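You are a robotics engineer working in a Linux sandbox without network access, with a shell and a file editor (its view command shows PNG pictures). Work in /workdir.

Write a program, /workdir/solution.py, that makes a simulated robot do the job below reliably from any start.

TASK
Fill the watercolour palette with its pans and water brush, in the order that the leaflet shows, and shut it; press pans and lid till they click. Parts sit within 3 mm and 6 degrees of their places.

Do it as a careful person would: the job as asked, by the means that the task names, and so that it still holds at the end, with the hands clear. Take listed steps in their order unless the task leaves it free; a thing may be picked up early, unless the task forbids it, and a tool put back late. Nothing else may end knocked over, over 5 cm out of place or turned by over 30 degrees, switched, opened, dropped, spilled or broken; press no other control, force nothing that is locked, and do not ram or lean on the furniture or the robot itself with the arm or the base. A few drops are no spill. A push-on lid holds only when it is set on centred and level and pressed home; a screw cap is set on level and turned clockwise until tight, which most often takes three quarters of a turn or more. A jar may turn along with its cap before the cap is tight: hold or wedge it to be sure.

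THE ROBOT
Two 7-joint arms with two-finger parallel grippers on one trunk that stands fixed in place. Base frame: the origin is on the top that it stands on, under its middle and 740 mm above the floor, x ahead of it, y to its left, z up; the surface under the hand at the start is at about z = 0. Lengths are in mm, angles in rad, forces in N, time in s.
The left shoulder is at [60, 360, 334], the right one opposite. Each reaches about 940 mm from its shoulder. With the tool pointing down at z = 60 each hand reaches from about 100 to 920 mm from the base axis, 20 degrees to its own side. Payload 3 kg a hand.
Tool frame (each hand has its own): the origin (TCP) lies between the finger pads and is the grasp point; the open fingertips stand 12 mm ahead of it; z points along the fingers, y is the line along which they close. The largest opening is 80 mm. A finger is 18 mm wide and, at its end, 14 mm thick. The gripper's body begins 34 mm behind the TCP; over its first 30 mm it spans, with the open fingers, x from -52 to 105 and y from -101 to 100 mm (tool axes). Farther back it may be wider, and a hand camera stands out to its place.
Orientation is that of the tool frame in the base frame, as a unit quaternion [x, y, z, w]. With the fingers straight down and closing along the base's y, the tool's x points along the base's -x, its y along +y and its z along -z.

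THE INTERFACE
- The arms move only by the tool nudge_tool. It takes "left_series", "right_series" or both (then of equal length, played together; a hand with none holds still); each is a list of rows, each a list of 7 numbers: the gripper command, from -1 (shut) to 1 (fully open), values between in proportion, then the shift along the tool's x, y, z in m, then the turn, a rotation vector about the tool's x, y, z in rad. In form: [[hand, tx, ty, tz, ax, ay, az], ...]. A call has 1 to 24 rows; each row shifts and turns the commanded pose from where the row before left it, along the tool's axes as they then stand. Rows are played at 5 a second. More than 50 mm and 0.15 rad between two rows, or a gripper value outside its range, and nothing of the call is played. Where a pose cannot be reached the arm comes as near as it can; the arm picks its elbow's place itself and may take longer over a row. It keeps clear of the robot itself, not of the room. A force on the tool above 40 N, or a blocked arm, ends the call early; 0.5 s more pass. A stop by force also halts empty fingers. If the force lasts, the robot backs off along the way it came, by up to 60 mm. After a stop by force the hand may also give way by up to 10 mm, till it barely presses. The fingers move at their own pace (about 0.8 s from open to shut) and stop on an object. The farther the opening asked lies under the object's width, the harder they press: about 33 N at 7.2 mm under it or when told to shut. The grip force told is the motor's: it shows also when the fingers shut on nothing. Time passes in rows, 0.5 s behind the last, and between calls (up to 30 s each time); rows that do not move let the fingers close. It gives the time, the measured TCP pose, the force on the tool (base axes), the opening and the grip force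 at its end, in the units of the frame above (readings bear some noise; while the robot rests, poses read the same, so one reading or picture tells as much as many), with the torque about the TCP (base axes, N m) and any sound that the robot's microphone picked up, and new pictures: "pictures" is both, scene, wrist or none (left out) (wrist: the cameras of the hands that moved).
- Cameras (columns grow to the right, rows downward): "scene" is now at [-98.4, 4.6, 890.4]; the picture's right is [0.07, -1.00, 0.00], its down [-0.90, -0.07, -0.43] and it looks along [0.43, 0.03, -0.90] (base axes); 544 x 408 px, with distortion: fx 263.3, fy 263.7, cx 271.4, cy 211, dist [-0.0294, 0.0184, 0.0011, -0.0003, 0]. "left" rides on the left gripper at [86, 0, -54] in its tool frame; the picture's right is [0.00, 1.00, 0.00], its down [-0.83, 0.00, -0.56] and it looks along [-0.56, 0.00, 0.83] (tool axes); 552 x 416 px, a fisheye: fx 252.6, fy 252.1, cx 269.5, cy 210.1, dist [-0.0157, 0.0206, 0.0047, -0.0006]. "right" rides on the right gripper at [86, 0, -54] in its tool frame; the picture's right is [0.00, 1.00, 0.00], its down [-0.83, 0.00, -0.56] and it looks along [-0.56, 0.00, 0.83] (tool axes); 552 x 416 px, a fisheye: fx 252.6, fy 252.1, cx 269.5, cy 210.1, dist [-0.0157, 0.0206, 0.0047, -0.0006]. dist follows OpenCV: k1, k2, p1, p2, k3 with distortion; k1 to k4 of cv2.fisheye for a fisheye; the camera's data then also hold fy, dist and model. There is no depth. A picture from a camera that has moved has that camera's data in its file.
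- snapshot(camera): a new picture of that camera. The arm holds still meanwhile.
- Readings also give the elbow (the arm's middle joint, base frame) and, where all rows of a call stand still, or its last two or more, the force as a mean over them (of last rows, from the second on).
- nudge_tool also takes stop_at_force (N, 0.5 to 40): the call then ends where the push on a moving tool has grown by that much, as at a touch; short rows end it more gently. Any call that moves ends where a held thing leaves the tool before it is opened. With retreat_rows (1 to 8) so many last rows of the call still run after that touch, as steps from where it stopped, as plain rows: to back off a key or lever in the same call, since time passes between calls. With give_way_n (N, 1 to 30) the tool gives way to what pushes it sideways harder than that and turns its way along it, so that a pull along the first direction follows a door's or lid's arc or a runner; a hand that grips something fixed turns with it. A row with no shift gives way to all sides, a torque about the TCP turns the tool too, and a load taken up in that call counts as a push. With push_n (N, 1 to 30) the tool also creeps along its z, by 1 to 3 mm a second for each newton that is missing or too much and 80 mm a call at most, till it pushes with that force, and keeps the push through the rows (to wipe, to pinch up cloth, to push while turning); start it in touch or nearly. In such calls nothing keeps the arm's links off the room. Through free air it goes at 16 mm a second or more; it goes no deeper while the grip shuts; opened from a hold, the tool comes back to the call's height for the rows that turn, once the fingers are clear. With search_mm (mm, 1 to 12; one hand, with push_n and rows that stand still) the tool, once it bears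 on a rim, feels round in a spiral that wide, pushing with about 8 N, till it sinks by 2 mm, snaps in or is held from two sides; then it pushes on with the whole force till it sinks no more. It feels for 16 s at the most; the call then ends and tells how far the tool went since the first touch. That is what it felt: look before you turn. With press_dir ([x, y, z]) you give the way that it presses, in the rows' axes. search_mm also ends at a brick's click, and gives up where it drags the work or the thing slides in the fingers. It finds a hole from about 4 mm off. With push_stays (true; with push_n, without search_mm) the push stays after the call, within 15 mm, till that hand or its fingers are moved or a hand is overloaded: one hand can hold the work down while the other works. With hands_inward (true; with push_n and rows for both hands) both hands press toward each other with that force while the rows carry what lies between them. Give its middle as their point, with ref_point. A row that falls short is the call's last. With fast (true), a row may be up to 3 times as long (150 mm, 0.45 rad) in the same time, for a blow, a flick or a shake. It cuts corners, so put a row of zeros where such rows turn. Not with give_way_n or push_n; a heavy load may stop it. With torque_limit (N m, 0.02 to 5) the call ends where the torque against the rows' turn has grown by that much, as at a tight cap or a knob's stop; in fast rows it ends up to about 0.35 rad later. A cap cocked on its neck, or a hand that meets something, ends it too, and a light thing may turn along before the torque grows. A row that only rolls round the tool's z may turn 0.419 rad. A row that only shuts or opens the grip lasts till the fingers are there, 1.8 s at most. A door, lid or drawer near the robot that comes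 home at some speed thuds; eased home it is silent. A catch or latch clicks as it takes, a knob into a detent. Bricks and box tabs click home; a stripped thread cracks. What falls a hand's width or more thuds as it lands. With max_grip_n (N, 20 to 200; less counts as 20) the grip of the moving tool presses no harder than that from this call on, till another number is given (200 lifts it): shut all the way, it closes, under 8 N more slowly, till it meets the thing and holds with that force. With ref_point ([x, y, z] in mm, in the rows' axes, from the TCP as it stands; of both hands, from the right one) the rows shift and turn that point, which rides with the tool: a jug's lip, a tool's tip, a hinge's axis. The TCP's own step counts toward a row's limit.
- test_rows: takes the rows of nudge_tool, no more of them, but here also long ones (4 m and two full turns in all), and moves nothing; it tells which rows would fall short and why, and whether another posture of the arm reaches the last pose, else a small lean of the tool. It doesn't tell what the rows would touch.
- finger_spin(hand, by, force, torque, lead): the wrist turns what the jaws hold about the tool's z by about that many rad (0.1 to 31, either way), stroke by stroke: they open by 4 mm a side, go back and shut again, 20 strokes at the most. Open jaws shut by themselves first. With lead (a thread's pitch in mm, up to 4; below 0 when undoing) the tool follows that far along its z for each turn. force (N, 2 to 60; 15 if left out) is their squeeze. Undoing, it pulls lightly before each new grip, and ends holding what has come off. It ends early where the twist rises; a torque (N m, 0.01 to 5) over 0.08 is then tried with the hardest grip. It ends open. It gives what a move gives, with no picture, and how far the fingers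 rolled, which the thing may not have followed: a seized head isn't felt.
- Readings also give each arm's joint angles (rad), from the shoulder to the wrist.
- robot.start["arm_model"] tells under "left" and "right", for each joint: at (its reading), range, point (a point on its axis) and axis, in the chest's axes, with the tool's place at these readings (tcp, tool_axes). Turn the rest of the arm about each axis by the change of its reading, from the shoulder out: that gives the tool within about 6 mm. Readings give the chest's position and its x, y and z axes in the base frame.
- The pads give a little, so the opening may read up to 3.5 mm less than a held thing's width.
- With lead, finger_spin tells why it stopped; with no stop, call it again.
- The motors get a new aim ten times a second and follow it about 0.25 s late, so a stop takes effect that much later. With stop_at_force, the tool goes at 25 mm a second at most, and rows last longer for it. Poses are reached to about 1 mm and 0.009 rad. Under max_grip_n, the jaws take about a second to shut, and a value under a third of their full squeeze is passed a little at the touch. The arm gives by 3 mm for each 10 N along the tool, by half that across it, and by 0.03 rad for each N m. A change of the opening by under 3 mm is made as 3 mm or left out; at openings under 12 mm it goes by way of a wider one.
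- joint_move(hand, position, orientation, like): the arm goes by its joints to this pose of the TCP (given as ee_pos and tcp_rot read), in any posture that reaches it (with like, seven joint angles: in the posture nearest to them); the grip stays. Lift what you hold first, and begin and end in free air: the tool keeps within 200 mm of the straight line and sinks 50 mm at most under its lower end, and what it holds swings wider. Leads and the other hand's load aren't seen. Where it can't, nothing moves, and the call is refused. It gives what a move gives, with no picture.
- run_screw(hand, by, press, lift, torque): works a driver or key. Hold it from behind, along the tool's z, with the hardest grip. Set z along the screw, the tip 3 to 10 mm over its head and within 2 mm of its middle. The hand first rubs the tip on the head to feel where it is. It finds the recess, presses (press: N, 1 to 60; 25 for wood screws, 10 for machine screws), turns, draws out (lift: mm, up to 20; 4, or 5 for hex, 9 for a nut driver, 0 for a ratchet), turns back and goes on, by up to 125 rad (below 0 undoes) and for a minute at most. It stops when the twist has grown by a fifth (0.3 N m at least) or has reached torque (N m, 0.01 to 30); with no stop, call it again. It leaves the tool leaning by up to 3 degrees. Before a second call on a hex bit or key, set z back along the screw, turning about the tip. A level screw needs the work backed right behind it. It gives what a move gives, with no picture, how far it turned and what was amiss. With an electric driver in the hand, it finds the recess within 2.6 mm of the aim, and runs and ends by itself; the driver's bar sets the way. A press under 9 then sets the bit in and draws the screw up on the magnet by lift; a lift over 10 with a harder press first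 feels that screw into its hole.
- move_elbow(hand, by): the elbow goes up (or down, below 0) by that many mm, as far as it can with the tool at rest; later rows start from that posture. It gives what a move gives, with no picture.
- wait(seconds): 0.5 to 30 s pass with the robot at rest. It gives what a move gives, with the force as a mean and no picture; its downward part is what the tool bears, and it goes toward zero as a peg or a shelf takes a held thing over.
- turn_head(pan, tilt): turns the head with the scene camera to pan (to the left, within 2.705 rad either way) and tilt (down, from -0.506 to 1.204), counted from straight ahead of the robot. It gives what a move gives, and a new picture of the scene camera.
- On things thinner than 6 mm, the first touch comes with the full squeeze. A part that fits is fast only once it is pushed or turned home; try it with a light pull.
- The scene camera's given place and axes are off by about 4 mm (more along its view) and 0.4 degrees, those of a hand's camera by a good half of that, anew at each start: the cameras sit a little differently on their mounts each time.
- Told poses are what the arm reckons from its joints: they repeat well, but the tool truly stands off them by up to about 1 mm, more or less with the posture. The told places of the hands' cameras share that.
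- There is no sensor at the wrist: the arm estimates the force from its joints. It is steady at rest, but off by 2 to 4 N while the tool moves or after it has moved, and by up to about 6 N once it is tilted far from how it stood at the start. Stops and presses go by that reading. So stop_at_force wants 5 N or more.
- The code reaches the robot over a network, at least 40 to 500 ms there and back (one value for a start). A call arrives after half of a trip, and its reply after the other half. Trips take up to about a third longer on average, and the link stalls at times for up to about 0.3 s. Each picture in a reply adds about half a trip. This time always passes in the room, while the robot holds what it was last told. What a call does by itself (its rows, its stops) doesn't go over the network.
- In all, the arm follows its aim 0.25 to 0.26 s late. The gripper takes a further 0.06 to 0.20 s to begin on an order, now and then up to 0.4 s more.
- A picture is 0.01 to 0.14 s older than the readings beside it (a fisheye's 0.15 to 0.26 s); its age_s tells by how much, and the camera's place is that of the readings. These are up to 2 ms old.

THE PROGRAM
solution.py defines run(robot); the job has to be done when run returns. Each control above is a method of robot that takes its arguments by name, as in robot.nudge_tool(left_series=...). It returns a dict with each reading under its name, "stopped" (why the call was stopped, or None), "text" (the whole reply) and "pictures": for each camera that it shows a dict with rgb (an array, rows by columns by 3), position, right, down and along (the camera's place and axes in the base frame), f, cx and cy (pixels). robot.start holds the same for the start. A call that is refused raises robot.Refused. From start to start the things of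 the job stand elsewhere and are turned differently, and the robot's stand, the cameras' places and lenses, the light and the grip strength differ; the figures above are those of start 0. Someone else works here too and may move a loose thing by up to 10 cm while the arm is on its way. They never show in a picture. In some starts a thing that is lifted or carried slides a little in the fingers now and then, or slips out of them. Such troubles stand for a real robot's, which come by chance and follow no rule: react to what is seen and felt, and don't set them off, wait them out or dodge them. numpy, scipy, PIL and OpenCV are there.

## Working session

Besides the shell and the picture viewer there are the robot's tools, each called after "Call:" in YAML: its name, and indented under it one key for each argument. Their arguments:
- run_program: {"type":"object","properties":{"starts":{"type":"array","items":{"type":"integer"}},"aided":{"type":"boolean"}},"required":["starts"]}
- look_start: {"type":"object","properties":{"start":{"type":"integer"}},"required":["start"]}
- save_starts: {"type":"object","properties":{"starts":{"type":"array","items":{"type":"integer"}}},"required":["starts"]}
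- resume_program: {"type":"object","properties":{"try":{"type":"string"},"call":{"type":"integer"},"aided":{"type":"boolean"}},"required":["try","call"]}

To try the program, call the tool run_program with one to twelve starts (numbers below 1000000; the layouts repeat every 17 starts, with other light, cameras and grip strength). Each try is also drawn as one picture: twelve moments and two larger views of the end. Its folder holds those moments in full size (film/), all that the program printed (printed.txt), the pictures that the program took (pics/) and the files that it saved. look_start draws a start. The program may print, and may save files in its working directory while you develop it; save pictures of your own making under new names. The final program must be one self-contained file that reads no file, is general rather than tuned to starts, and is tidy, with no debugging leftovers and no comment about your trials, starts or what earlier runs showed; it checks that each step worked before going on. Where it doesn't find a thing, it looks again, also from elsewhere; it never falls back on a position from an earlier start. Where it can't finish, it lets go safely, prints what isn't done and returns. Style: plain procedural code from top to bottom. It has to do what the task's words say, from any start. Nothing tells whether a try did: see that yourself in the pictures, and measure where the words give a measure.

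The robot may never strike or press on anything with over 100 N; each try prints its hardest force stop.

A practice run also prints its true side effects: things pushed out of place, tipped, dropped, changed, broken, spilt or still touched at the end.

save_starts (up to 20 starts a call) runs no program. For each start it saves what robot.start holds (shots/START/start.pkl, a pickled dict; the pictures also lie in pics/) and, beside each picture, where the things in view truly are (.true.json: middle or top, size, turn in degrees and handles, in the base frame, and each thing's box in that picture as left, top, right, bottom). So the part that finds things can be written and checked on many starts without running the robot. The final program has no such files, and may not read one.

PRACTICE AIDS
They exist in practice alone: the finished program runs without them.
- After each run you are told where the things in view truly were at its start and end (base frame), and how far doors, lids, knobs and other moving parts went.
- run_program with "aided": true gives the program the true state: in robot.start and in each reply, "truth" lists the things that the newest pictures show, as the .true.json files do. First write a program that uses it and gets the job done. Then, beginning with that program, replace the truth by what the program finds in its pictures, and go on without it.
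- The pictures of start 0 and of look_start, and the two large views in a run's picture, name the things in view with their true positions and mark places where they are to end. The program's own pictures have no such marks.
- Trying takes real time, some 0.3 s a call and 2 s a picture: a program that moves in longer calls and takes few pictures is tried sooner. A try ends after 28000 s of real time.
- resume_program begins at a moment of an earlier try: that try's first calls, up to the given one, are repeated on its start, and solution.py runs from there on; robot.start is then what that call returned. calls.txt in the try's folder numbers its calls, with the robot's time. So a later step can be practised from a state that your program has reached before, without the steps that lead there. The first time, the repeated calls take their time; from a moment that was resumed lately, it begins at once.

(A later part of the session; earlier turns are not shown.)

```bash
cd /workdir/dev; cat parts/00_head.py parts/10_geo.py parts/20_cam.py parts/30_models.py
```

```text
"""Fills a pocket watercolour palette in the order of its leaflet, lays the brush in and shuts the lid.

Lengths are in mm and angles in rad. A thing's frame has its origin in its middle, z up, and x along the
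line on which the fingers close when they set it in place. A hand's pose is [x, y, z, tilt about x, tilt
about y, yaw], with all angles zero when the fingers point down and close along the base's y. A grip is
the frame of a held thing in the tool's frame. A step that goes wrong raises RuntimeError.
"""
from contextlib import suppress
from functools import lru_cache, partial
from itertools import islice, product
from types import SimpleNamespace

import cv2
import numpy as np
from scipy.optimize import minimize
from scipy.spatial.transform import Rotation

UP = np.array([0.0, 0.0, 1.0])
DOWN = np.diag([-1.0, 1.0, -1.0])

# The parts of the kit, and where they sit in the palette.
PAN, PAINT = np.array([30.0, 19.0, 12.0]), np.array([13.68, 8.2, 5.7])
BRUSH, COLLAR = np.array([12.0, 166.0, 12.0]), (-34.8, -17.3)
REST, REST_Y = np.array([26.0, 10.0, 17.0]), 38.0
LID, BOARD = np.array([60.0, 188.0, 20.0]), np.array([250.0, 460.0, 6.0])
PALETTE, PALETTE_Z = np.array([60.0, 188.0, 10.0]), 11.0
PALETTE_STEPS = (((27.0, 91.0), 5.0), ((28.8, 93.7), 1.8), ((28.2, 93.7), -5.0))
WELL, WELL_X, WELL_YS, RIM = (30.7, 19.7), 7.8, 25.0 * np.arange(3, -4, -1), 4.0
TROUGH, TROUGH_X = (13.0, 171.6), -17.0
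PANS = [f'pan {k + 1}' for k in range(len(WELL_YS))]
ORDER = PANS + ['brush', 'lid']
SIZES = {**dict.fromkeys(PANS, PAN), 'brush': BRUSH, 'lid': LID, 'palette': PALETTE}
HOMES = {**{name: (WELL_X, y, 7.0) for name, y in zip(PANS, WELL_YS)}, 'brush': (TROUGH_X, 0, 7.0), 'lid': (0, 0, 8.0)}

# Weights for red, green and blue that bring out the parts' colours.
GOLD, SLATE = np.array([0.74, 0.21, -0.95]), np.array([-0.9, 0.0, 0.9])
TEAL, GREY = np.array([-1.0, 0.4, 0.6]), np.ones(3) / 3

# Each arm has the middle of its yaw's range, a lane (x, least y, greatest y) along which it turns freely,
# and a posture in which it is parked.
RIGHT = SimpleNamespace(hand='right', side=-1, yaw=0.785, lane=(330, -150, 340), posture=[0.7, 0, 0, 1.9, 0, 1.2, 0.7])
LEFT = SimpleNamespace(hand='left', side=1, yaw=-0.785, lane=(385, -100, 800),
                       posture=[0, -0.5, -1.05, 2.55, -0.55, 0.95, -0.75])
SHOULDER, FOOT_RADIUS = np.array([60.0, 360.0, 334.0]), 99.0
UPPER_ARM, FOREARM, WRIST_OFFSET, HAND_LENGTH = 326.6, 392.8, 88.0, 207.0
PAD = (8.75, 9.8, -5.0, 9.8)
CAMERA_PLACE, CAMERA_AXES = (86.0, 0.0, -54.0), np.array([[0, 1, 0], [-0.8269, 0, -0.5623], [-0.5623, 0, 0.8269]])
OPEN, TRAVEL_HEIGHT, LEANS = 80.0, 40.0, np.radians(np.arange(-22.5, 53, 7.5))


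# ---------------------------------------------------------------- geometry

def turn(vector):
    return Rotation.from_rotvec(vector).as_matrix()


def frame(place=(0, 0, 0), axes=np.eye(3)):
    T = np.eye(4)
    T[:3, :3], T[:3, 3] = axes, place
    return T


def apply(T, points):
    return np.asarray(points, float) @ T[:3, :3].T + T[:3, 3]


def heading(T):
    return np.arctan2(T[1, 0], T[0, 0])


def level(x, y, z, yaw):
    return frame((x, y, z), turn([0, 0, yaw]))


def wrap(angle, near=0.0):
    return near + (angle - near + np.pi) % (2 * np.pi) - np.pi


def angle_between(a, b):
    return np.arctan2(np.linalg.norm(np.cross(a, b)), np.dot(a, b))


def tilt_to(up):
    """The shortest turn that takes the vertical to the given direction."""
    axis = np.array([-up[1], up[0], 0.0])
    return axis * angle_between(up, UP) / max(np.linalg.norm(axis), 1e-9)


def corners(size):
    return np.array(list(product((-0.5, 0.5), repeat=3))) * size


def box_distance(points, T, size):
    d = np.abs(apply(np.linalg.inv(T), points)) - np.asarray(size) / 2
    return np.linalg.norm(np.maximum(d, 0), axis=-1) + np.minimum(d.max(axis=-1), 0)


def crosses(eye, points, low, high):
    """Which sight lines from the eye to the points pass through the box."""
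    d = points - eye + 1e-9
    a, b = (np.asarray(low) - eye) / d, (np.asarray(high) - eye) / d
    enter, leave = np.minimum(a, b).max(axis=-1), np.maximum(a, b).min(axis=-1)
    return (enter < leave) & (enter < 1) & (leave > 0)


def hand_boxes(opening):
    """Fingers, body and camera as (low, high) corners in the tool frame."""
    h = opening / 2
    return [((-9, h, -8), (9, h + 14, 12)), ((-9, -h - 14, -8), (9, -h, 12)),
            ((-11, h + 4, -34), (11, h + 27, -8)), ((-11, -h - 27, -34), (11, -h - 4, -8)),
            ((-26, -92, -115), (26, 92, -34)), ((-10, -103, -115), (0, 103, -34)), ((-52, -16, -82), (-26, 16, -42)),
            ((-65, -65, -220), (65, 65, -115)), ((26, -15, -90), (110, 15, -44))]


# ---------------------------------------------------------------- pictures

def develop(picture, opening):
    """A picture with its white balanced, and with the frame and opening of the hand that took it."""
    view = dict(picture, opening=opening, eye=np.asarray(picture['position'], float))
    view['axes'] = np.array([picture['right'], picture['down'], picture['along']], float)
    axes = Rotation.from_matrix(view['axes'].T @ CAMERA_AXES).as_matrix()
    view['tool'] = frame(view['eye'] - axes @ CAMERA_PLACE, axes)
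    rgb = picture['rgb'].astype(np.float32)
    lit = rgb[::4, ::4].reshape(-1, 3)
    lit = lit[(lit.min(axis=1) > 25) & (lit.max(axis=1) < 250)]
    tint = lit / lit.mean(axis=1, keepdims=True)
    white = np.ones(3)
    for reach in (0.35, 0.2, 0.12):
        near = np.abs(tint / white - 1).max(axis=1) < reach
        white = np.median(tint[near], axis=0) if near.any() else white
    view['rgb'] = cv2.GaussianBlur(rgb / white.astype(np.float32), (0, 0), 0.6)
    return view


def moved_view(view, T):
    return dict(view, eye=apply(T, view['eye']), axes=view['axes'] @ T[:3, :3].T)


def project(view, points):
    x, y, z = np.moveaxis((points - view['eye']) @ view['axes'].T, -1, 0)
    r = np.hypot(x, y) + 1e-9
    t = np.arctan2(r, z)
    s = t * np.polyval([*view['dist'][3::-1], 1], t * t) / r
    return np.stack([view['cx'] + view['f'] * x * s, view['cy'] + view['fy'] * y * s], axis=-1)


def sight_lines(view, pixels):
    K = np.array([[view['f'], 0, view['cx']], [0, view['fy'], view['cy']], [0, 0, 1.0]])
    flat = cv2.fisheye.undistortPoints(np.asarray(pixels, float).reshape(-1, 1, 2), K,
                                       np.array(view['dist'][:4], float)).reshape(-1, 2)
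    d = np.c_[flat, np.ones(len(flat))] @ view['axes']
    return d / np.linalg.norm(d, axis=1, keepdims=True)


def on_height(view, pixels, z):
    d = sight_lines(view, pixels)
    return view['eye'] + d * ((z - view['eye'][2]) / np.minimum(d[:, 2:], -0.02))


def visible(view, points, blockers=(), margin=2.0):
    """Which points are in the picture and behind neither the hand nor a blocker."""
    rows, columns = view['rgb'].shape[:2]
    u, v = np.moveaxis(project(view, points), -1, 0)
    seen = (np.hypot(u - columns / 2, v - rows / 2) < 0.48 * columns) & (v > 3) & (v < rows - 4)
    back = np.linalg.inv(view['tool'])
    eye, local = apply(back, view['eye']), apply(back, points)
    for low, high in hand_boxes(view['opening'])[:6] if margin is not None else ():
        seen &= ~crosses(eye, local, np.subtract(low, margin), np.add(high, margin))
    for T, size in blockers:
        back, half = np.linalg.inv(T), np.asarray(size) / 2 + 0.5
        seen &= ~crosses(apply(back, view['eye']), apply(back, points), -half, half)
    return seen


def sample(image, pixels):
    p = pixels.astype(np.float32).reshape(-1, pixels.shape[-2], 2)
    out = cv2.remap(image, p[..., 0], p[..., 1], cv2.INTER_LINEAR, borderMode=cv2.BORDER_REPLICATE)
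    return out.reshape(pixels.shape[:-1] + image.shape[2:])


def plane_grid(T, xs, ys):
    X, Y = np.meshgrid(xs, ys, indexing='ij')
    return apply(T, np.stack([X, Y, np.zeros_like(X)], axis=-1))


def rectify(view, grid):
    return sample(view['rgb'], project(view, grid)), visible(view, grid)


def chroma(rgb):
    """Colour without brightness, as a complex number: its angle is the hue, its size the saturation."""
    r, g, b = np.moveaxis(np.asarray(rgb, np.float32), -1, 0)
    return (r - (g + b) / 2 + 0.866j * (g - b)) / (np.maximum(np.maximum(r, g), b) + 4)


def channel(hue):
    """Weights for red, green and blue that respond to this hue and not to grey."""
    return np.cos(hue - np.array([0, 2, 4]) * np.pi / 3)


# ---------------------------------------------------------------- fitting outlines

def edge(a, b, outward, weights, step=2.0):
    """Samples of a straight edge across which the weighted colour falls in the outward direction."""
    a, b = np.asarray(a, float), np.asarray(b, float)
    length = np.linalg.norm(b - a)
    n = max(2, int(length / step))
    points = a + np.outer((np.arange(n) + 0.5) / n, b - a)
    return np.c_[points, np.tile(np.r_[(b - a) / length, outward, weights], (n, 1))]


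def find_edges(view, T, samples, reach, blockers, margin):
    """For each visible sample: its point, where its edge lies in the picture, the normal there, the
    pixels per mm and the contrast."""
    samples = samples[visible(view, apply(T, samples[:, :3]), blockers, margin)]
    if not len(samples):
        return None
    points = apply(T, samples[:, :3])
    pixel = project(view, points)
    along = project(view, points + samples[:, 3:6] @ T[:3, :3].T * 0.1) - pixel
    along /= np.linalg.norm(along, axis=1, keepdims=True) + 1e-9
    normal = along[:, ::-1] * [1, -1]
    outward = project(view, points + samples[:, 6:9] @ T[:3, :3].T * 0.1) - pixel
    normal *= np.sign((normal * outward).sum(axis=1, keepdims=True))
    scale = view['f'] / np.linalg.norm(points - view['eye'], axis=1)
    window = np.maximum(reach * scale, 1.5)
    offsets = np.arange(-int(2 * window.max()) - 3, int(2 * window.max()) + 4) * 0.5
    line = pixel[:, None] + offsets[:, None] * normal[:, None]
    rgb = sum(sample(view['rgb'], line + s * along[:, None]) for s in (-1, 0, 1)) / 3
    profile = (rgb * samples[:, None, 9:12]).sum(axis=2)
    fall, offsets = profile[:, :-2] - profile[:, 2:], offsets[1:-1]
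    peak = (fall[:, 1:-1] >= fall[:, :-2]) & (fall[:, 1:-1] > fall[:, 2:])
    nearness = np.clip(1 - 0.6 * (offsets[1:-1] / window[:, None]) ** 2, 0, 1)
    merit = fall[:, 1:-1] * peak * nearness
    i, k = np.arange(len(points)), merit.argmax(axis=1) + 1
    a, b, c = fall[i, k - 1], fall[i, k], fall[i, k + 1]
    offset = offsets[k] + 0.25 * np.clip((c - a) / np.maximum(2 * b - a - c, 1e-6), -1, 1)
    contrast = np.where(merit.max(axis=1) > 0, b, 0) / (rgb[i, k + 1].max(axis=1) + 8)
    return samples[:, :3], pixel + offset[:, None] * normal, normal, scale, contrast


def shifted(T, change, axes):
    return frame(T[:3, 3] + axes @ change[:3], turn(axes @ change[3:]) @ T[:3, :3])


def fit_outline(views, guess, model, spread, reaches, faint=0.06, blockers=(), axes=np.eye(3), margin=2.0):
    """Moves a thing's frame till its edges lie on those in the pictures. model gives the edges as seen from
    a place in the thing's frame; spread is how far the guess is trusted along and about the axes.
    Returns the frame, and the share and number of the visible samples that found their edge."""
    change, spread, hits = np.zeros(6), np.asarray(spread, float), np.zeros(0)
    steps = np.diag([0.05] * 3 + [0.001] * 3)
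    for reach in reaches:
        T = shifted(guess, change, axes)
        found = [(v, find_edges(v, T, model(apply(np.linalg.inv(T), v['eye'])), reach, blockers, margin))
                 for v in views]
        found = [(v, e) for v, e in found if e is not None]
        if not found:
            return guess, 0.0, 0

        def misses(c):
            moved = shifted(guess, c, axes)
            return np.concatenate([((project(v, apply(moved, e[0])) - e[1]) * e[2]).sum(axis=1) for v, e in found])

        scale, contrast = (np.concatenate([e[k] for _, e in found]) for k in (3, 4))
        noise = np.hypot(0.35, 0.15 * scale)
        clear = np.clip(contrast / faint - 0.5, 0, 1)
        miss = misses(change)
        J = np.stack([(misses(change + s) - miss) / s.sum() for s in steps], axis=1)
        step = np.zeros(6)
        for width in (0.6, 0.4, 0.25, 0.15):
            weight = clear / noise ** 2 / (1 + ((miss + J @ step) / np.maximum(width * reach * scale, noise)) ** 2) / 4
            step = -np.linalg.solve(J.T @ (J * weight[:, None]) + np.diag(spread ** -2),
                                    J.T @ (weight * miss) + change / spread ** 2)
        change = change + step
        hits = (np.abs(miss + J @ step) < 2.2 * noise) & (clear > 0.5)
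    return shifted(guess, change, axes), hits.mean(), int(hits.sum())


def pad_edges(opening):
    dark, h = -np.ones(3) / 3, opening / 2
    return np.vstack([edge(np.multiply(a, (1, s, 1)), np.multiply(b, (1, s, 1)), np.multiply(out, (1, s, 1)), dark, 1.0)
                      for s in (1, -1) for a, b, out in (
                          ((PAD[0], h + PAD[1], PAD[2] + 2), (PAD[0], h + PAD[1], PAD[3] - 1), (0, 1, 0)),
                          ((PAD[0] - 1, h + PAD[1], PAD[2]), (2 - PAD[0], h + PAD[1], PAD[2]), (0, 1, 0)),
                          ((PAD[0], h + 2, PAD[3]), (PAD[0], h + PAD[1] - 1, PAD[3]), (0, 0, 1)),
                          ((-PAD[0], h + 3, PAD[2]), (-PAD[0], h + PAD[1] - 1, PAD[2]), (0, 0, -1)))])


def mount_error(view):
    """The camera's shift on the hand, from where the open finger pads show. None if they are unclear."""
    tool = view['tool']
    edges, along, right = pad_edges(view['opening']), view['axes'][2], view['axes'][0]
    fits = [fit_outline([view], frame(tool[:3, 3] + a * along + b * right, tool[:3, :3]), lambda eye: edges,
                        [5, 5, 5, 0.003, 0.003, 0.003], (4, 2.5, 1.5, 1), faint=0.1, axes=tool[:3, :3], margin=None)
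            for a, b in ((0, 0), (5, 0), (-5, 0), (2, 3), (2, -3))]
    seen, share, _ = max(fits, key=lambda fit: fit[1])
    return apply(np.linalg.inv(seen), tool[:3, 3]) if share > 0.75 else None


def palette_edges(eye, done, hues):
    """The gold borders of the empty wells and trough, the palette's outline, and the paint in the filled wells,
    as far as the things in the palette do not hide them."""
    filled = [name for name in done if name in PANS]
    pockets = [(WELL_X, y, WELL) for y in WELL_YS[len(filled):]] + [(TROUGH_X, 0, TROUGH)] * ('brush' not in done)
    samples = [rectangle(PAINT, channel(hues[name]), 2.5) + np.r_[HOMES[name], np.zeros(9)] for name in filled]
    for axis, sign in product((0, 1), (1, -1)):
        out, run = sign * np.eye(3)[axis], np.eye(3)[1 - axis]
        for x, y, size in pockets:
            middle = np.array([x, y, PALETTE[2] / 2]) - out * size[axis] / 2
            if (eye - middle) @ out > 0.1 * eye[2]:
                middle[2] -= 3.4
            half = run * (size[1 - axis] / 2 - 1.5)
            samples.append(edge(middle - half, middle + half, out, GOLD))
        middle = max((out * half[axis] + UP * z for half, z in PALETTE_STEPS),
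                     key=lambda p: (p - eye) @ out / (eye[2] - p[2]))
        half = run * (PALETTE[1 - axis] / 2 - 7)
        samples.append(edge(middle - half, middle + half, out, GOLD, 3.0))
    samples = np.vstack(samples)
    for name in done:
        half = SIZES[name] / 2 + [0.5, 0.5, -0.5]
        samples = samples[~crosses(eye, samples[:, :3], HOMES[name] - half, HOMES[name] + half)]
    return samples


def rectangle(half, weights, step=1.5):
    x, y, z = half
    return np.vstack([edge((s * x, 1.5 - y, z), (s * x, y - 1.5, z), (s, 0, 0), weights, step) for s in (1, -1)]
                     + [edge((1.5 - x, s * y, z), (x - 1.5, s * y, z), (0, s, 0), weights, step) for s in (1, -1)])


def pan_edges(eye, hue, up):
    """The border of the paint, and of a pan that isn't upright the white, tapering face that lies up."""
    facing = eye[2] - PAINT[2] > (0.3 if up[2] < 0.5 else 0.1) * np.linalg.norm(eye)
    samples = [rectangle(PAINT, channel(hue))[:None if facing else 0]]
    if up[2] < 0.5:
        axis = np.abs(up).argmax()
        face = rectangle(np.roll(PAN / 2, 2 - axis) * [1, 1, np.sign(up[axis])], GREY)
        face = np.hstack([np.roll(part, axis - 2, axis=1) for part in np.hsplit(face, 4)])
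        face[:, :2] *= 0.97 + 0.004 * face[:, 2:3]
        samples.append(face)
    return np.vstack(samples)


def held_pan_edges(eye, hue):
    """The long edges of the paint, of which the rim hides the near one; its ends lie in shadow."""
    near = np.sign(eye[1])
    return np.vstack([edge((-10, side * PAINT[1], z), (10, side * PAINT[1], z), (0, side, 0), channel(hue), 1.0)
                      for side, z in ((near, PAN[2] / 2), (-near, PAINT[2]))])


def lid_edges(eye):
    """The lid's top, and the foot of the walls that face the camera, which are darker than the rest. An end that
    is seen at a grazing angle is left out."""
    samples = []
    for axis, sign in product((0, 1), (1, -1)):
        out, run = sign * np.eye(3)[axis], np.eye(3)[1 - axis] * (LID[1 - axis] / 2 - 4)
        facing = eye @ out - LID[axis] / 2 > 0.1 * eye[2]
        for z, weights in ((1, GREY), (-1, -GREY)) if facing else ((1, SLATE),):
            middle = (out + z * UP) * LID / 2
            if not axis or angle_between(eye - middle, UP) < 1.2:
                samples.append(edge(middle - run, middle + run, out, weights, 1.2 if axis else 2.5))
    return np.vstack(samples)


def brush_edges(eye):
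    """The barrel, which lies towards +y, the collar and the cap."""
    y, r, end = np.array([0, 1.0, 0]), BRUSH[0] / 2, BRUSH[1] / 2
    front = eye * [1, 0, 1] / np.hypot(eye[0], eye[2])
    side = np.cross(y, front)
    samples = [edge(s * r * side + a * y, s * r * side + b * y, s * side, weights, 2.5)
               for s in (1, -1) for a, b, weights in ((COLLAR[1] + 2, end - 6, TEAL), (-66, COLLAR[0] - 2, GREY))]
    for at, lift, out, weights in ((COLLAR[1], r, -1, TEAL), (COLLAR[0], r, 1, GREY),
                                   (-end, 4.2 * np.sign(eye[1] + end), -1, GREY),
                                   (end - 0.8, 3.5 * np.sign(end - eye[1]), 1, TEAL)):
        middle = at * y + lift * front
        samples.append(edge(middle - 2.2 * side, middle + 2.2 * side, out * y, weights, 0.5))
    return np.vstack(samples)
```

```bash
cd /workdir/dev; cat parts/40_find.py
```

```text
# ---------------------------------------------------------------- finding things

def hue_mask(rgb, hue, within, least):
    c = chroma(rgb)
    return (np.abs(wrap(np.angle(c) - hue)) < within) & (np.abs(c) > least)


def leaflet_frame(x, yaw, lean, y=200.0):
    """The leaflet's face: x runs up it from its foot and z stands out towards the robot."""
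    return frame((x, y, 0), turn([0, 0, yaw]) @ turn([0, lean - np.pi / 2, 0]))


def before_leaflet(leaflet, points):
    return (points - leaflet[:3, 3]) @ leaflet[:3, 2]


def find_leaflet(views):
    """The upright plane on which the print agrees best between the pictures."""
    prints = []
    for view in views:
        v, u = np.mgrid[:view['rgb'].shape[0]:4, :view['rgb'].shape[1]:4]
        free = visible(view, view['eye'] + 300 * sight_lines(view, np.c_[u.ravel(), v.ravel()]), margin=4.0)
        free = cv2.resize(free.reshape(u.shape).astype(np.float32), view['rgb'].shape[1::-1])
        light = np.log(view['rgb'] + 15)
        prints.append((cv2.GaussianBlur(light, (0, 0), 1.5) - cv2.GaussianBlur(light, (0, 0), 7)) * free[..., None])

    def disagreement(plane, step):
        grid = plane_grid(leaflet_frame(*plane), np.arange(25, 220, step), np.arange(-420, 480, step))
        seen = np.array([sample(image, project(view, grid)).ravel() for view, image in zip(views, prints)])
        products = seen @ seen.T
        return 1 - (products.sum() / np.trace(products) - 1) / (len(views) - 1)

    best = min(product(np.arange(380, 680, 10.0), (-0.16, -0.08, 0, 0.08, 0.16), (0.45,)),
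               key=lambda plane: disagreement(plane, 8.0))
    simplex = np.array(best) + np.vstack([np.zeros(3), np.diag([6, 0.04, 0.08])])
    result = minimize(disagreement, best, args=(4.0,), method='Nelder-Mead',
                      options=dict(initial_simplex=simplex, xatol=0.1, fatol=1e-4, maxfev=120))
    return leaflet_frame(*result.x) if result.fun < 0.8 else None


def read_leaflet(view, leaflet):
    """From the leaflet's view from above: the hues in the order of the wells, and whether the brush's barrel
    lies at the first well's end. None unless this picture shows the whole of that view."""
    rgb, seen = rectify(view, plane_grid(leaflet, np.arange(280, 10, -1.0), np.arange(500, -450, -1.0)))
    colours = chroma(rgb)
    inked = cv2.morphologyEx(((np.abs(colours) > 0.2) & seen).astype(np.uint8), cv2.MORPH_CLOSE, np.ones((3, 3)))
    for outline in cv2.findContours(inked, cv2.RETR_EXTERNAL, cv2.CHAIN_APPROX_SIMPLE)[0]:
        u, v, w, h = cv2.boundingRect(outline)
        if not (w > 80 and 0.85 < w / h * PALETTE[0] / PALETTE[1] < 1.15 and cv2.contourArea(outline) > 0.83 * w * h
                and seen[max(v - 2, 0):v + h + 2, max(u - 2, 0):u + w + 2].all()):
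            continue
        panel = cv2.resize(rgb[v:v + h, u:u + w], (int(PALETTE[1]), int(PALETTE[0])))
        for picture in (panel, panel[::-1, ::-1]):

            def patch(x, y, rows, columns):
                row, column = int(PALETTE[0] / 2 - x), int(PALETTE[1] / 2 - y)
                return chroma(picture[row - rows:row + rows, column - columns:column + columns].mean(axis=(0, 1)))

            swatches = np.array([patch(WELL_X, y, 7, 4) for y in WELL_YS])
            apart = np.abs(np.angle(swatches[:, None] / swatches)) + np.eye(len(swatches))
            if np.abs(swatches).min() > 0.25 and apart.min() > 0.17:
                return np.angle(swatches), abs(patch(TROUGH_X, 60, 3, 15)) > abs(patch(TROUGH_X, -60, 3, 15))
    return None


def in_work_area(job, points):
    return job.board is None or (box_distance(points, job.board, BOARD) < 130) & (before_leaflet(job.leaflet, points) > 0)


def search_shape(job, views, z, feature, parts, turns, count=1):
    """Where a pattern of rectangles (x, y, size, value) matches a feature of the things at height z, as far as
    they have more of it than the board."""
    xs, ys = np.arange(-40, 720, 2.0), np.arange(-320, 820, 2.0)
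    grid = plane_grid(frame((0, 0, z)), xs, ys)
    total, weight = np.zeros(grid.shape[:2]), np.full(grid.shape[:2], 1e-3)
    for view in views:
        rgb, seen = rectify(view, grid)
        value, near = 1.0 * feature(rgb, seen), seen * (300 / np.linalg.norm(grid - view['eye'], axis=2)) ** 3
        ground = [] if job.board is None else value[seen & (box_distance(grid, job.board, BOARD + 99 * UP) < 0)]
        total, weight = total + np.maximum(value - (np.median(ground) if len(ground) else 0), 0) * near, weight + near
    half = int(max(np.hypot(abs(x) + size[0] / 2, abs(y) + size[1] / 2) for x, y, size, _ in parts) / 2) + 1
    image = np.pad((total / weight * in_work_area(job, grid)).astype(np.float32), half)
    a, b = np.meshgrid(*[2.0 * np.arange(-half, half + 1)] * 2, indexing='ij')
    found = []
    for yaw in turns:
        pattern = np.zeros(a.shape, np.float32)
        for x, y, size, value in parts:
            pattern[(np.abs(a * np.cos(yaw) + b * np.sin(yaw) - x) < size[0] / 2)
                    & (np.abs(b * np.cos(yaw) - a * np.sin(yaw) - y) < size[1] / 2)] = value
        pattern[pattern < 0] *= pattern[pattern > 0].sum() / -pattern[pattern < 0].sum()
        match = cv2.matchTemplate(image, pattern / pattern[pattern > 0].sum(), cv2.TM_CCORR)
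        i, j = np.unravel_index(match.argmax(), match.shape)
        found.append((match[i, j], xs[i], ys[j], yaw))
    return sorted(found, reverse=True)[:count]


def find_board(job, views):
    def dark(rgb, seen):
        return rgb.max(axis=2) < 0.7 * np.percentile(rgb.max(axis=2)[seen], 80)

    match, x, y, yaw = search_shape(job, views, BOARD[2], dark, [(0, 0, BOARD[:2] + 40, -1), (0, 0, BOARD[:2], 1)],
                                    np.radians(np.arange(-90, 90, 3)))[0]
    if match < 0.3:
        raise RuntimeError('the board was not found')
    return fit_outline(views, level(x, y, BOARD[2] / 2, yaw), lambda eye: rectangle(BOARD / 2 - UP, -GREY, 8.0),
                       [8, 8, 0.1, 0.001, 0.001, 0.05], (10, 5, 3))[0]


def palette_guesses(job, views):
    parts = [(0, 0, PALETTE[:2] + 12, -1), (0, 0, PALETTE[:2] - 3, 1), (TROUGH_X, 0, TROUGH, -1)]
    parts += [(WELL_X, y, WELL, -1) for y in WELL_YS]
    found = search_shape(job, views, 15, lambda rgb, seen: hue_mask(rgb, 0.74, 0.2, 0.35), parts,
                         np.radians(np.arange(-180, 180, 4)), 4)
    return [level(x, y, PALETTE_Z, yaw) for _, x, y, yaw in found
            if box_distance((x, y, BOARD[2] / 2), job.board, BOARD) < 10]


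def lid_guesses(job, views):
    """Where the lid's colour shows and, once it may have come to lie on the palette, places all over that."""
    def slate(rgb, seen):
        c = chroma(cv2.GaussianBlur(rgb, (0, 0), 1)) * np.exp(2.5j)
        return np.clip(c.real - np.abs(c.imag), 0, 0.25) * 4

    found = search_shape(job, views, 20, slate, [(0, 0, LID[:2] + 26, -1), (0, 0, LID[:2] + 2, 1)],
                         np.radians(np.arange(-90, 90, 4)), 3)
    guesses = [level(x, y, z, yaw) for match, x, y, yaw in found for z in (16, 26) if match > 0.08]
    if 'brush' in job.done:
        guesses += [job.places['palette'] @ frame((x, y, 15 if x else 11), turn([0, 0, yaw]) @ turn([0, 0.26 * np.sign(x), 0]))
                    for x, y, yaw in product(range(-45, 46, 15), range(-28, 29, 14), (0, 0.17, -0.17))]
    return guesses


def brush_guesses(job, views):
    """Where the barrel's colour shows: at the height of the rests and, once these are known, of the board and lid."""
    barrel = BRUSH[1] / 2 - COLLAR[1]
    return [level(x, y, z, yaw + half) @ frame((0, -COLLAR[1] - barrel / 2, 0))
            for z in ((12, 24, 31) if job.rests else (24,))
            for _, x, y, yaw in search_shape(job, views, z + 1, lambda rgb, seen: hue_mask(rgb, -3.0, 0.3, 0.3),
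                                             [(0, 0, (30, barrel + 20), -1), (0, 0, (12, barrel), 1)],
                                             np.radians(np.arange(-90, 90, 3)))
            for half in (0, np.pi)]


def paint_points(frames, points):
    return np.einsum('nij,kj->nki', frames[:, :3, :3], points) + frames[:, None, :3, 3]


def paint_area(view, frames):
    """How many pixels the paint of pans in these frames would fill."""
    ray = view['eye'] - frames[:, :3, 3] - PAINT[2] * frames[:, :3, 2]
    distance = np.linalg.norm(ray, axis=1)
    facing = (ray * frames[:, :3, 2]).sum(axis=1) / distance
    seen = visible(view, paint_points(frames, corners(2 * PAINT)[1::2])).all(axis=1)
    return 4 * PAINT[0] * PAINT[1] * facing * (view['f'] / distance) ** 2 * (seen & (facing > 0.15))


def paint_match(views, masks, frames):
    """For each frame of a pan: the share of its paint and of the paint's surround that the masks cover, and
    on how many pixels that was seen."""
    frames = np.array(frames)
    inside = paint_points(frames, np.array(list(product((-0.8, -0.4, 0, 0.4, 0.8), (-0.65, 0, 0.65), (1,)))) * PAINT)
    around = paint_points(frames, rectangle(PAINT + [2.5, 2.5, 0], GREY, 6.0)[:, :3])
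    areas = np.array([paint_area(view, frames) for view in views])
    weights = np.sqrt(areas) / (np.sqrt(areas).sum(axis=0) + 1e-6)
    covered = [sum(w * sample(mask, project(view, points)).mean(axis=1) for view, mask, w in zip(views, masks, weights))
               for points in (inside, around)]
    return covered[0], covered[1], areas.sum(axis=0)


def paint_masks(views, hue):
    return [hue_mask(view['rgb'], hue, 0.2, 0.3).astype(np.float32) for view in views]


def floors(job, spot, margin=0.0):
    """The heights at which a pan could stand within the margin of a spot."""
    heights = [0.0]
    for T, size, depths in ((job.board, BOARD, (0,)), (job.places.get('lid'), LID, (0,)),
                            (job.places['palette'], PALETTE, (0, 3.5) + (-8,) * bool(job.done))):
        outside = np.inf if T is None else box_distance(spot, T, [*size[:2], 200])
        if outside < margin:
            heights = heights * bool(outside > -margin) + [T[2, 3] + size[2] / 2 - depth for depth in depths]
    return heights


def pan_guesses(job, views, hue):
    """Frames of a pan, upright, on its side or leaning, that would explain patches of this hue."""
    masks, yaws = paint_masks(views, hue), np.radians(np.arange(0, 360, 15))
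    stances = [[turn([0, 0, yaw]) @ turn(tip) for yaw in yaws for tip in tips]
               for tips in ([[0, 0, 0]], [[np.pi / 2, 0, 0], [0, np.pi / 2, 0]], [[0.45, 0, 0], [0, 0.3, 0]])]
    guesses = []
    for view, mask in zip(views, masks):
        _, _, stats, middles = cv2.connectedComponentsWithStats(mask.astype(np.uint8), connectivity=4)
        for pixels, middle in zip(stats[1:, cv2.CC_STAT_AREA], middles[1:]):
            if pixels < 25:
                continue
            spot = on_height(view, middle, 17)
            full = 4 * PAINT[0] * PAINT[1] * (view['f'] / np.linalg.norm(spot - view['eye'])) ** 2
            if not (0.12 * full < pixels < 1.8 * full and in_work_area(job, spot)[0] and visible(view, spot)[0]):
                continue
            for rarity, turns in enumerate(stances):
                frames = [frame(place - PAINT[2] * R[:, 2], R) for floor in floors(job, spot[0], 20) for R in turns
                          for place in on_height(view, middle, floor + np.abs(R[2]) @ PAN / 2 + PAINT[2] * R[2, 2])]
                inside, around, seen = paint_match(views, masks, frames)
                merit = (inside - around) * np.minimum(seen / 300, 1) ** 0.25 - 0.05 * rarity
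                guesses.append((merit.max(), frames[merit.argmax()]))
    return [T for merit, T in sorted(guesses, key=lambda guess: -guess[0])[:6] if merit > 0.4]


def foot(pan):
    points = apply(pan, corners(PAN))
    return points[points[:, 2] < points[:, 2].min() + 0.1].mean(axis=0)


def along_sight(T, eye, rise):
    """A frame moved along the line of sight till it lies so much higher."""
    return frame(T[:3, 3] + (eye - T[:3, 3]) * rise / (eye[2] - T[2, 3]), T[:3, :3])


def propped(job, pan, name):
    """Whether there is something beside a leaning pan that it could lean on."""
    return any(T[2, 3] + size[2] / 2 > foot(pan)[2] + 2 and box_distance(apply(pan, corners(PAN)), T, size).min() < 8
               for T, size in obstacles(job, name))


def fit_pan(job, views, name, guess):
    """The best of the ways in which a pan near the guess could rest: on a face, or leaning on something."""
    hue, axis = job.hues[name], np.abs(guess[2, :3]).argmax()
    masks = paint_masks(views, hue)

    def fit(start, spread, reaches):
        return fit_outline(views, start, lambda eye: pan_edges(eye, hue, guess[2, :3]), spread, reaches)[:2]

    free = fit(guess, [5, 5, 2.5, 0.25, 0.25, 0.3], (3, 2, 1, 1))[0]
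    eye = max(views, key=lambda view: paint_area(view, free[None])[0])['eye']
    flat = frame(free[:3, 3], turn(-tilt_to(free[:3, axis] * np.sign(free[2, axis]))) @ free[:3, :3])
    fits = [(guess, 0.0)]
    for start, spread in ((flat, [3, 3, 0.2, 0.003, 0.003, 0.2]), (free, [3, 3, 0.7, 0.1, 0.1, 0.2])):
        for floor in floors(job, foot(start), 9):
            T, share = fit(along_sight(start, eye, floor - foot(start)[2]), spread, (2.5, 1.5, 1, 1))
            (inside,), (around,), (pixels,) = paint_match(views, masks, [T])
            merit = max((inside - around) * (0.6 + 0.4 * share), 0.6 * share * (inside > 0.8)) * (pixels > 60)
            if T[2, 2] < 0.5 and all(angle_between(view['eye'] - T[:3, 3], T[:3, 2]) > 1.0 for view in views):
                merit = max(merit, 0.6 * share)
            rarity = 0.03 * (T[2, 2] < 0.5) + 0.08 * (start is free) + 0.06 * (abs(floor - foot(guess)[2]) > 2)
            if floor in floors(job, foot(T), 6) and (start is flat or propped(job, T, name)):
                fits.append((T, merit - rarity))
    return max(fits, key=lambda fit: fit[1])


def fit_palette(job, views, guess):
    blockers = [(views[-1]['tool'] @ job.grip, SIZES[job.held])] if job.held else []
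    T, share, hits = fit_outline(views, level(*guess[:2, 3], PALETTE_Z, heading(guess)),
                                 lambda eye: palette_edges(eye, job.done, job.hues), [6, 6, 2, 0.004, 0.004, 0.1],
                                 (4, 2, 1, 1), blockers=blockers)
    return T, (share - 0.15) * (hits > 35)


def fit_thing(job, views, name, guess):
    """The frame of a thing that lies near the guess, and how well the pictures bear it out, from 0 to 1.
    The lid and the brush keep the height of the guess, and lie level, unless they clearly lie otherwise."""
    if name == 'palette':
        return fit_palette(job, views, guess)
    if name in PANS:
        return fit_pan(job, views, name, guess)
    model, faint, roll = (lid_edges, 0.025, 1) if name == 'lid' else (brush_edges, 0.06, 0.01)
    if angle_between(guess[:3, 2], UP) < 0.07:
        guess = level(*guess[:3, 3], heading(guess))
    kept, freed = (fit_outline(views, guess, model, [6, 6, z, tilt, tilt * roll, 0.1], (6, 4, 2, 1.2, 1.2), faint,
                               axes=guess[:3, :3]) for z, tilt in ((0.5, 0.003), (5, 0.15)))
    T, share, hits = freed if freed[1] > kept[1] + 0.15 else kept
    return T, share * (hits > 25)


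def find_thing(job, views, name, least):
    """The frame of a thing that may lie anywhere in the pictures, or None if none is borne out this well."""
    if name in PANS:
        guesses, least = pan_guesses(job, views, job.hues[name]), 0.65
    else:
        guesses = {'palette': palette_guesses, 'lid': lid_guesses, 'brush': brush_guesses}[name](job, views)
    T, merit = max((fit_thing(job, views, name, guess) for guess in guesses), key=lambda fit: fit[1], default=(None, 0))
    return T if merit > least else None


def bright_patch(light, size):
    """(contrast, row, column, yaw) of the patch of this size that is most clearly brighter than all its sides."""
    found = []
    for yaw in np.radians(np.arange(0, 180, 10)):
        R, steps = turn([0, 0, yaw])[:2, :2], []
        for axis, sign in product((0, 1), (1, -1)):
            out, run = sign * R[:, axis], R[:, 1 - axis] * (size[1 - axis] / 2 - 3)
            steps.append(sum(s * np.roll(light, -np.rint(out * (size[axis] / 2 - 2 * s) + k * run).astype(int), (0, 1))
                             for k in (-1, 0, 1) for s in (1, -1)))
        contrast = np.nan_to_num(np.min(steps, axis=0))
        found.append((contrast.max(), *np.unravel_index(contrast.argmax(), contrast.shape), yaw))
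    return max(found)


def find_bare_pan(job, views, name):
    """The frame of a pan in the last picture that turns its paint away from all of them, or None. Where either
    way round would do, the paint is taken to face away from the board, as when a pan has tipped off it."""
    view, xs, fits = views[-1], np.arange(-220, 221.0), []
    v, u = np.mgrid[:view['rgb'].shape[0], :view['rgb'].shape[1]]
    ground = on_height(view, np.c_[u.ravel(), v.ravel()], 3)
    free = visible(view, ground, [(T, size + 4) for T, size in obstacles(job, name)[:-1]]) & in_work_area(job, ground)
    free &= np.linalg.norm(ground - view['eye'], axis=1) < 340
    light = np.where(free.reshape(u.shape), np.log(view['rgb'].min(axis=2) + 10), np.nan).astype(np.float32)
    for floor, tip in product((0, BOARD[2]), ([np.pi, 0, 0], [np.pi / 2, 0, 0], [0, np.pi / 2, 0])):
        size = np.abs(turn(tip)) @ PAN
        grid = plane_grid(frame((*view['eye'][:2], floor + size[2])), xs, xs)
        _, row, column, yaw = bright_patch(cv2.GaussianBlur(sample(light, project(view, grid)), (3, 3), 1), 0.97 * size)
        for half in (0, np.pi):
            guess = frame(grid[row, column] - size[2] / 2 * UP, turn([0, 0, yaw + half]) @ turn(tip))
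            T, merit = fit_pan(job, [view], name, guess)
            inward = box_distance(apply(T, UP), job.board, BOARD) < box_distance(T[:3, 3], job.board, BOARD) - 0.5
            unseen = sum(max(0, paint_area(other, T[None])[0] - 150) for other in views)
            fits.append((T, merit - 0.06 * (inward and T[2, 2] > -0.5) - unseen / 500))
    T, merit = max(fits, key=lambda fit: fit[1])
    print('   bare', round(merit, 2), brief(T))  # dev
    return T if merit > 0.45 else None


def refit(job, views, name):
    """Updates a thing's place, and tells whether it still lay where it was last seen. A filled palette that
    does not show is under its lid, and keeps its place."""
    before = job.places[name]
    T, merit = (None, 0) if before is None else fit_thing(job, views, name, before)
    doubtful = merit < (0.4 if name in ('palette', 'brush') else 0.65)
    found = find_thing(job, views, name, max(0.4, merit + 0.05)) if doubtful else None
    T = found if found is not None or merit < 0.4 else T
    job.places[name] = before if T is None and name == 'palette' and 'brush' in job.done else T
    print('   refit', name, round(merit, 2), found is not None, brief(T))  # dev
    return T is not None and before is not None and np.linalg.norm(T[:3, 3] - before[:3, 3]) < 12


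def fit_grip(job, view, height=None):
    """Updates where the held thing sits in the fingers. Its pitch changes only if the picture leaves no doubt.
    One picture tells little of a pan's height: unless that is given, a pan that shows much lower has slid down."""
    name, tool, pinch = job.held, view['tool'], np.linalg.inv(job.grip)[:3, 3] * [0, 1, 0]
    before = tool @ job.grip
    if name in PANS:
        model, spread, faint = partial(held_pan_edges, hue=job.hues[name]), [0.05, 4, 0.1, 0.005, 0.001, 0.001], 0.05
    elif name == 'lid':
        model, spread, faint = lid_edges, [0.3, 0.5, 0.6, 0.01, 0.004, 0.02], 0.025
    else:
        model, spread, faint = brush_edges, [0.3, *BZ, 0.05, 0.001, 0.02], 0.06
    fits = []
    for shift, pitch in product((0, -5, 5), (0, -0.05, 0.05, -0.12, 0.12, -0.25, 0.25, -0.45, 0.45)):
        guess = before @ frame(pinch, turn([pitch, 0, 0])) @ frame((0, shift, 0))
        T, share, hits = fit_outline([view], guess, lambda eye: model(eye + pinch) - np.r_[pinch, np.zeros(9)], spread,
                                     (3, 2, 1, 1), faint, axes=before[:3, :3], margin=0.0)
        fits.append((share - 0.02 * abs(shift) - 0.2 * (pitch != 0) - 0.2 * abs(pitch), T @ frame(-pinch), share, hits))
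    _, T, share, hits = max(fits, key=lambda fit: fit[0])
    nearer, ray = (T[:3, 3] - before[:3, 3]) @ tool[:3, 0], view['eye'] - T[:3, 3]
    if height is not None:
        T = along_sight(T, view['eye'], height - T[2, 3])
    elif name in PANS and nearer > 1.3:
        T = along_sight(T, view['eye'], -nearer * ray[2] / (ray @ tool[:3, 0]))
    print('   grip', name, round(share, 2), hits, brief(np.linalg.inv(tool @ job.grip) @ T))  # dev
    if share < (0.5 if name in PANS else 0.33) or hits < 20:
        raise RuntimeError(f'{name} does not show where it was gripped')
    job.grip = np.linalg.inv(tool) @ T
```

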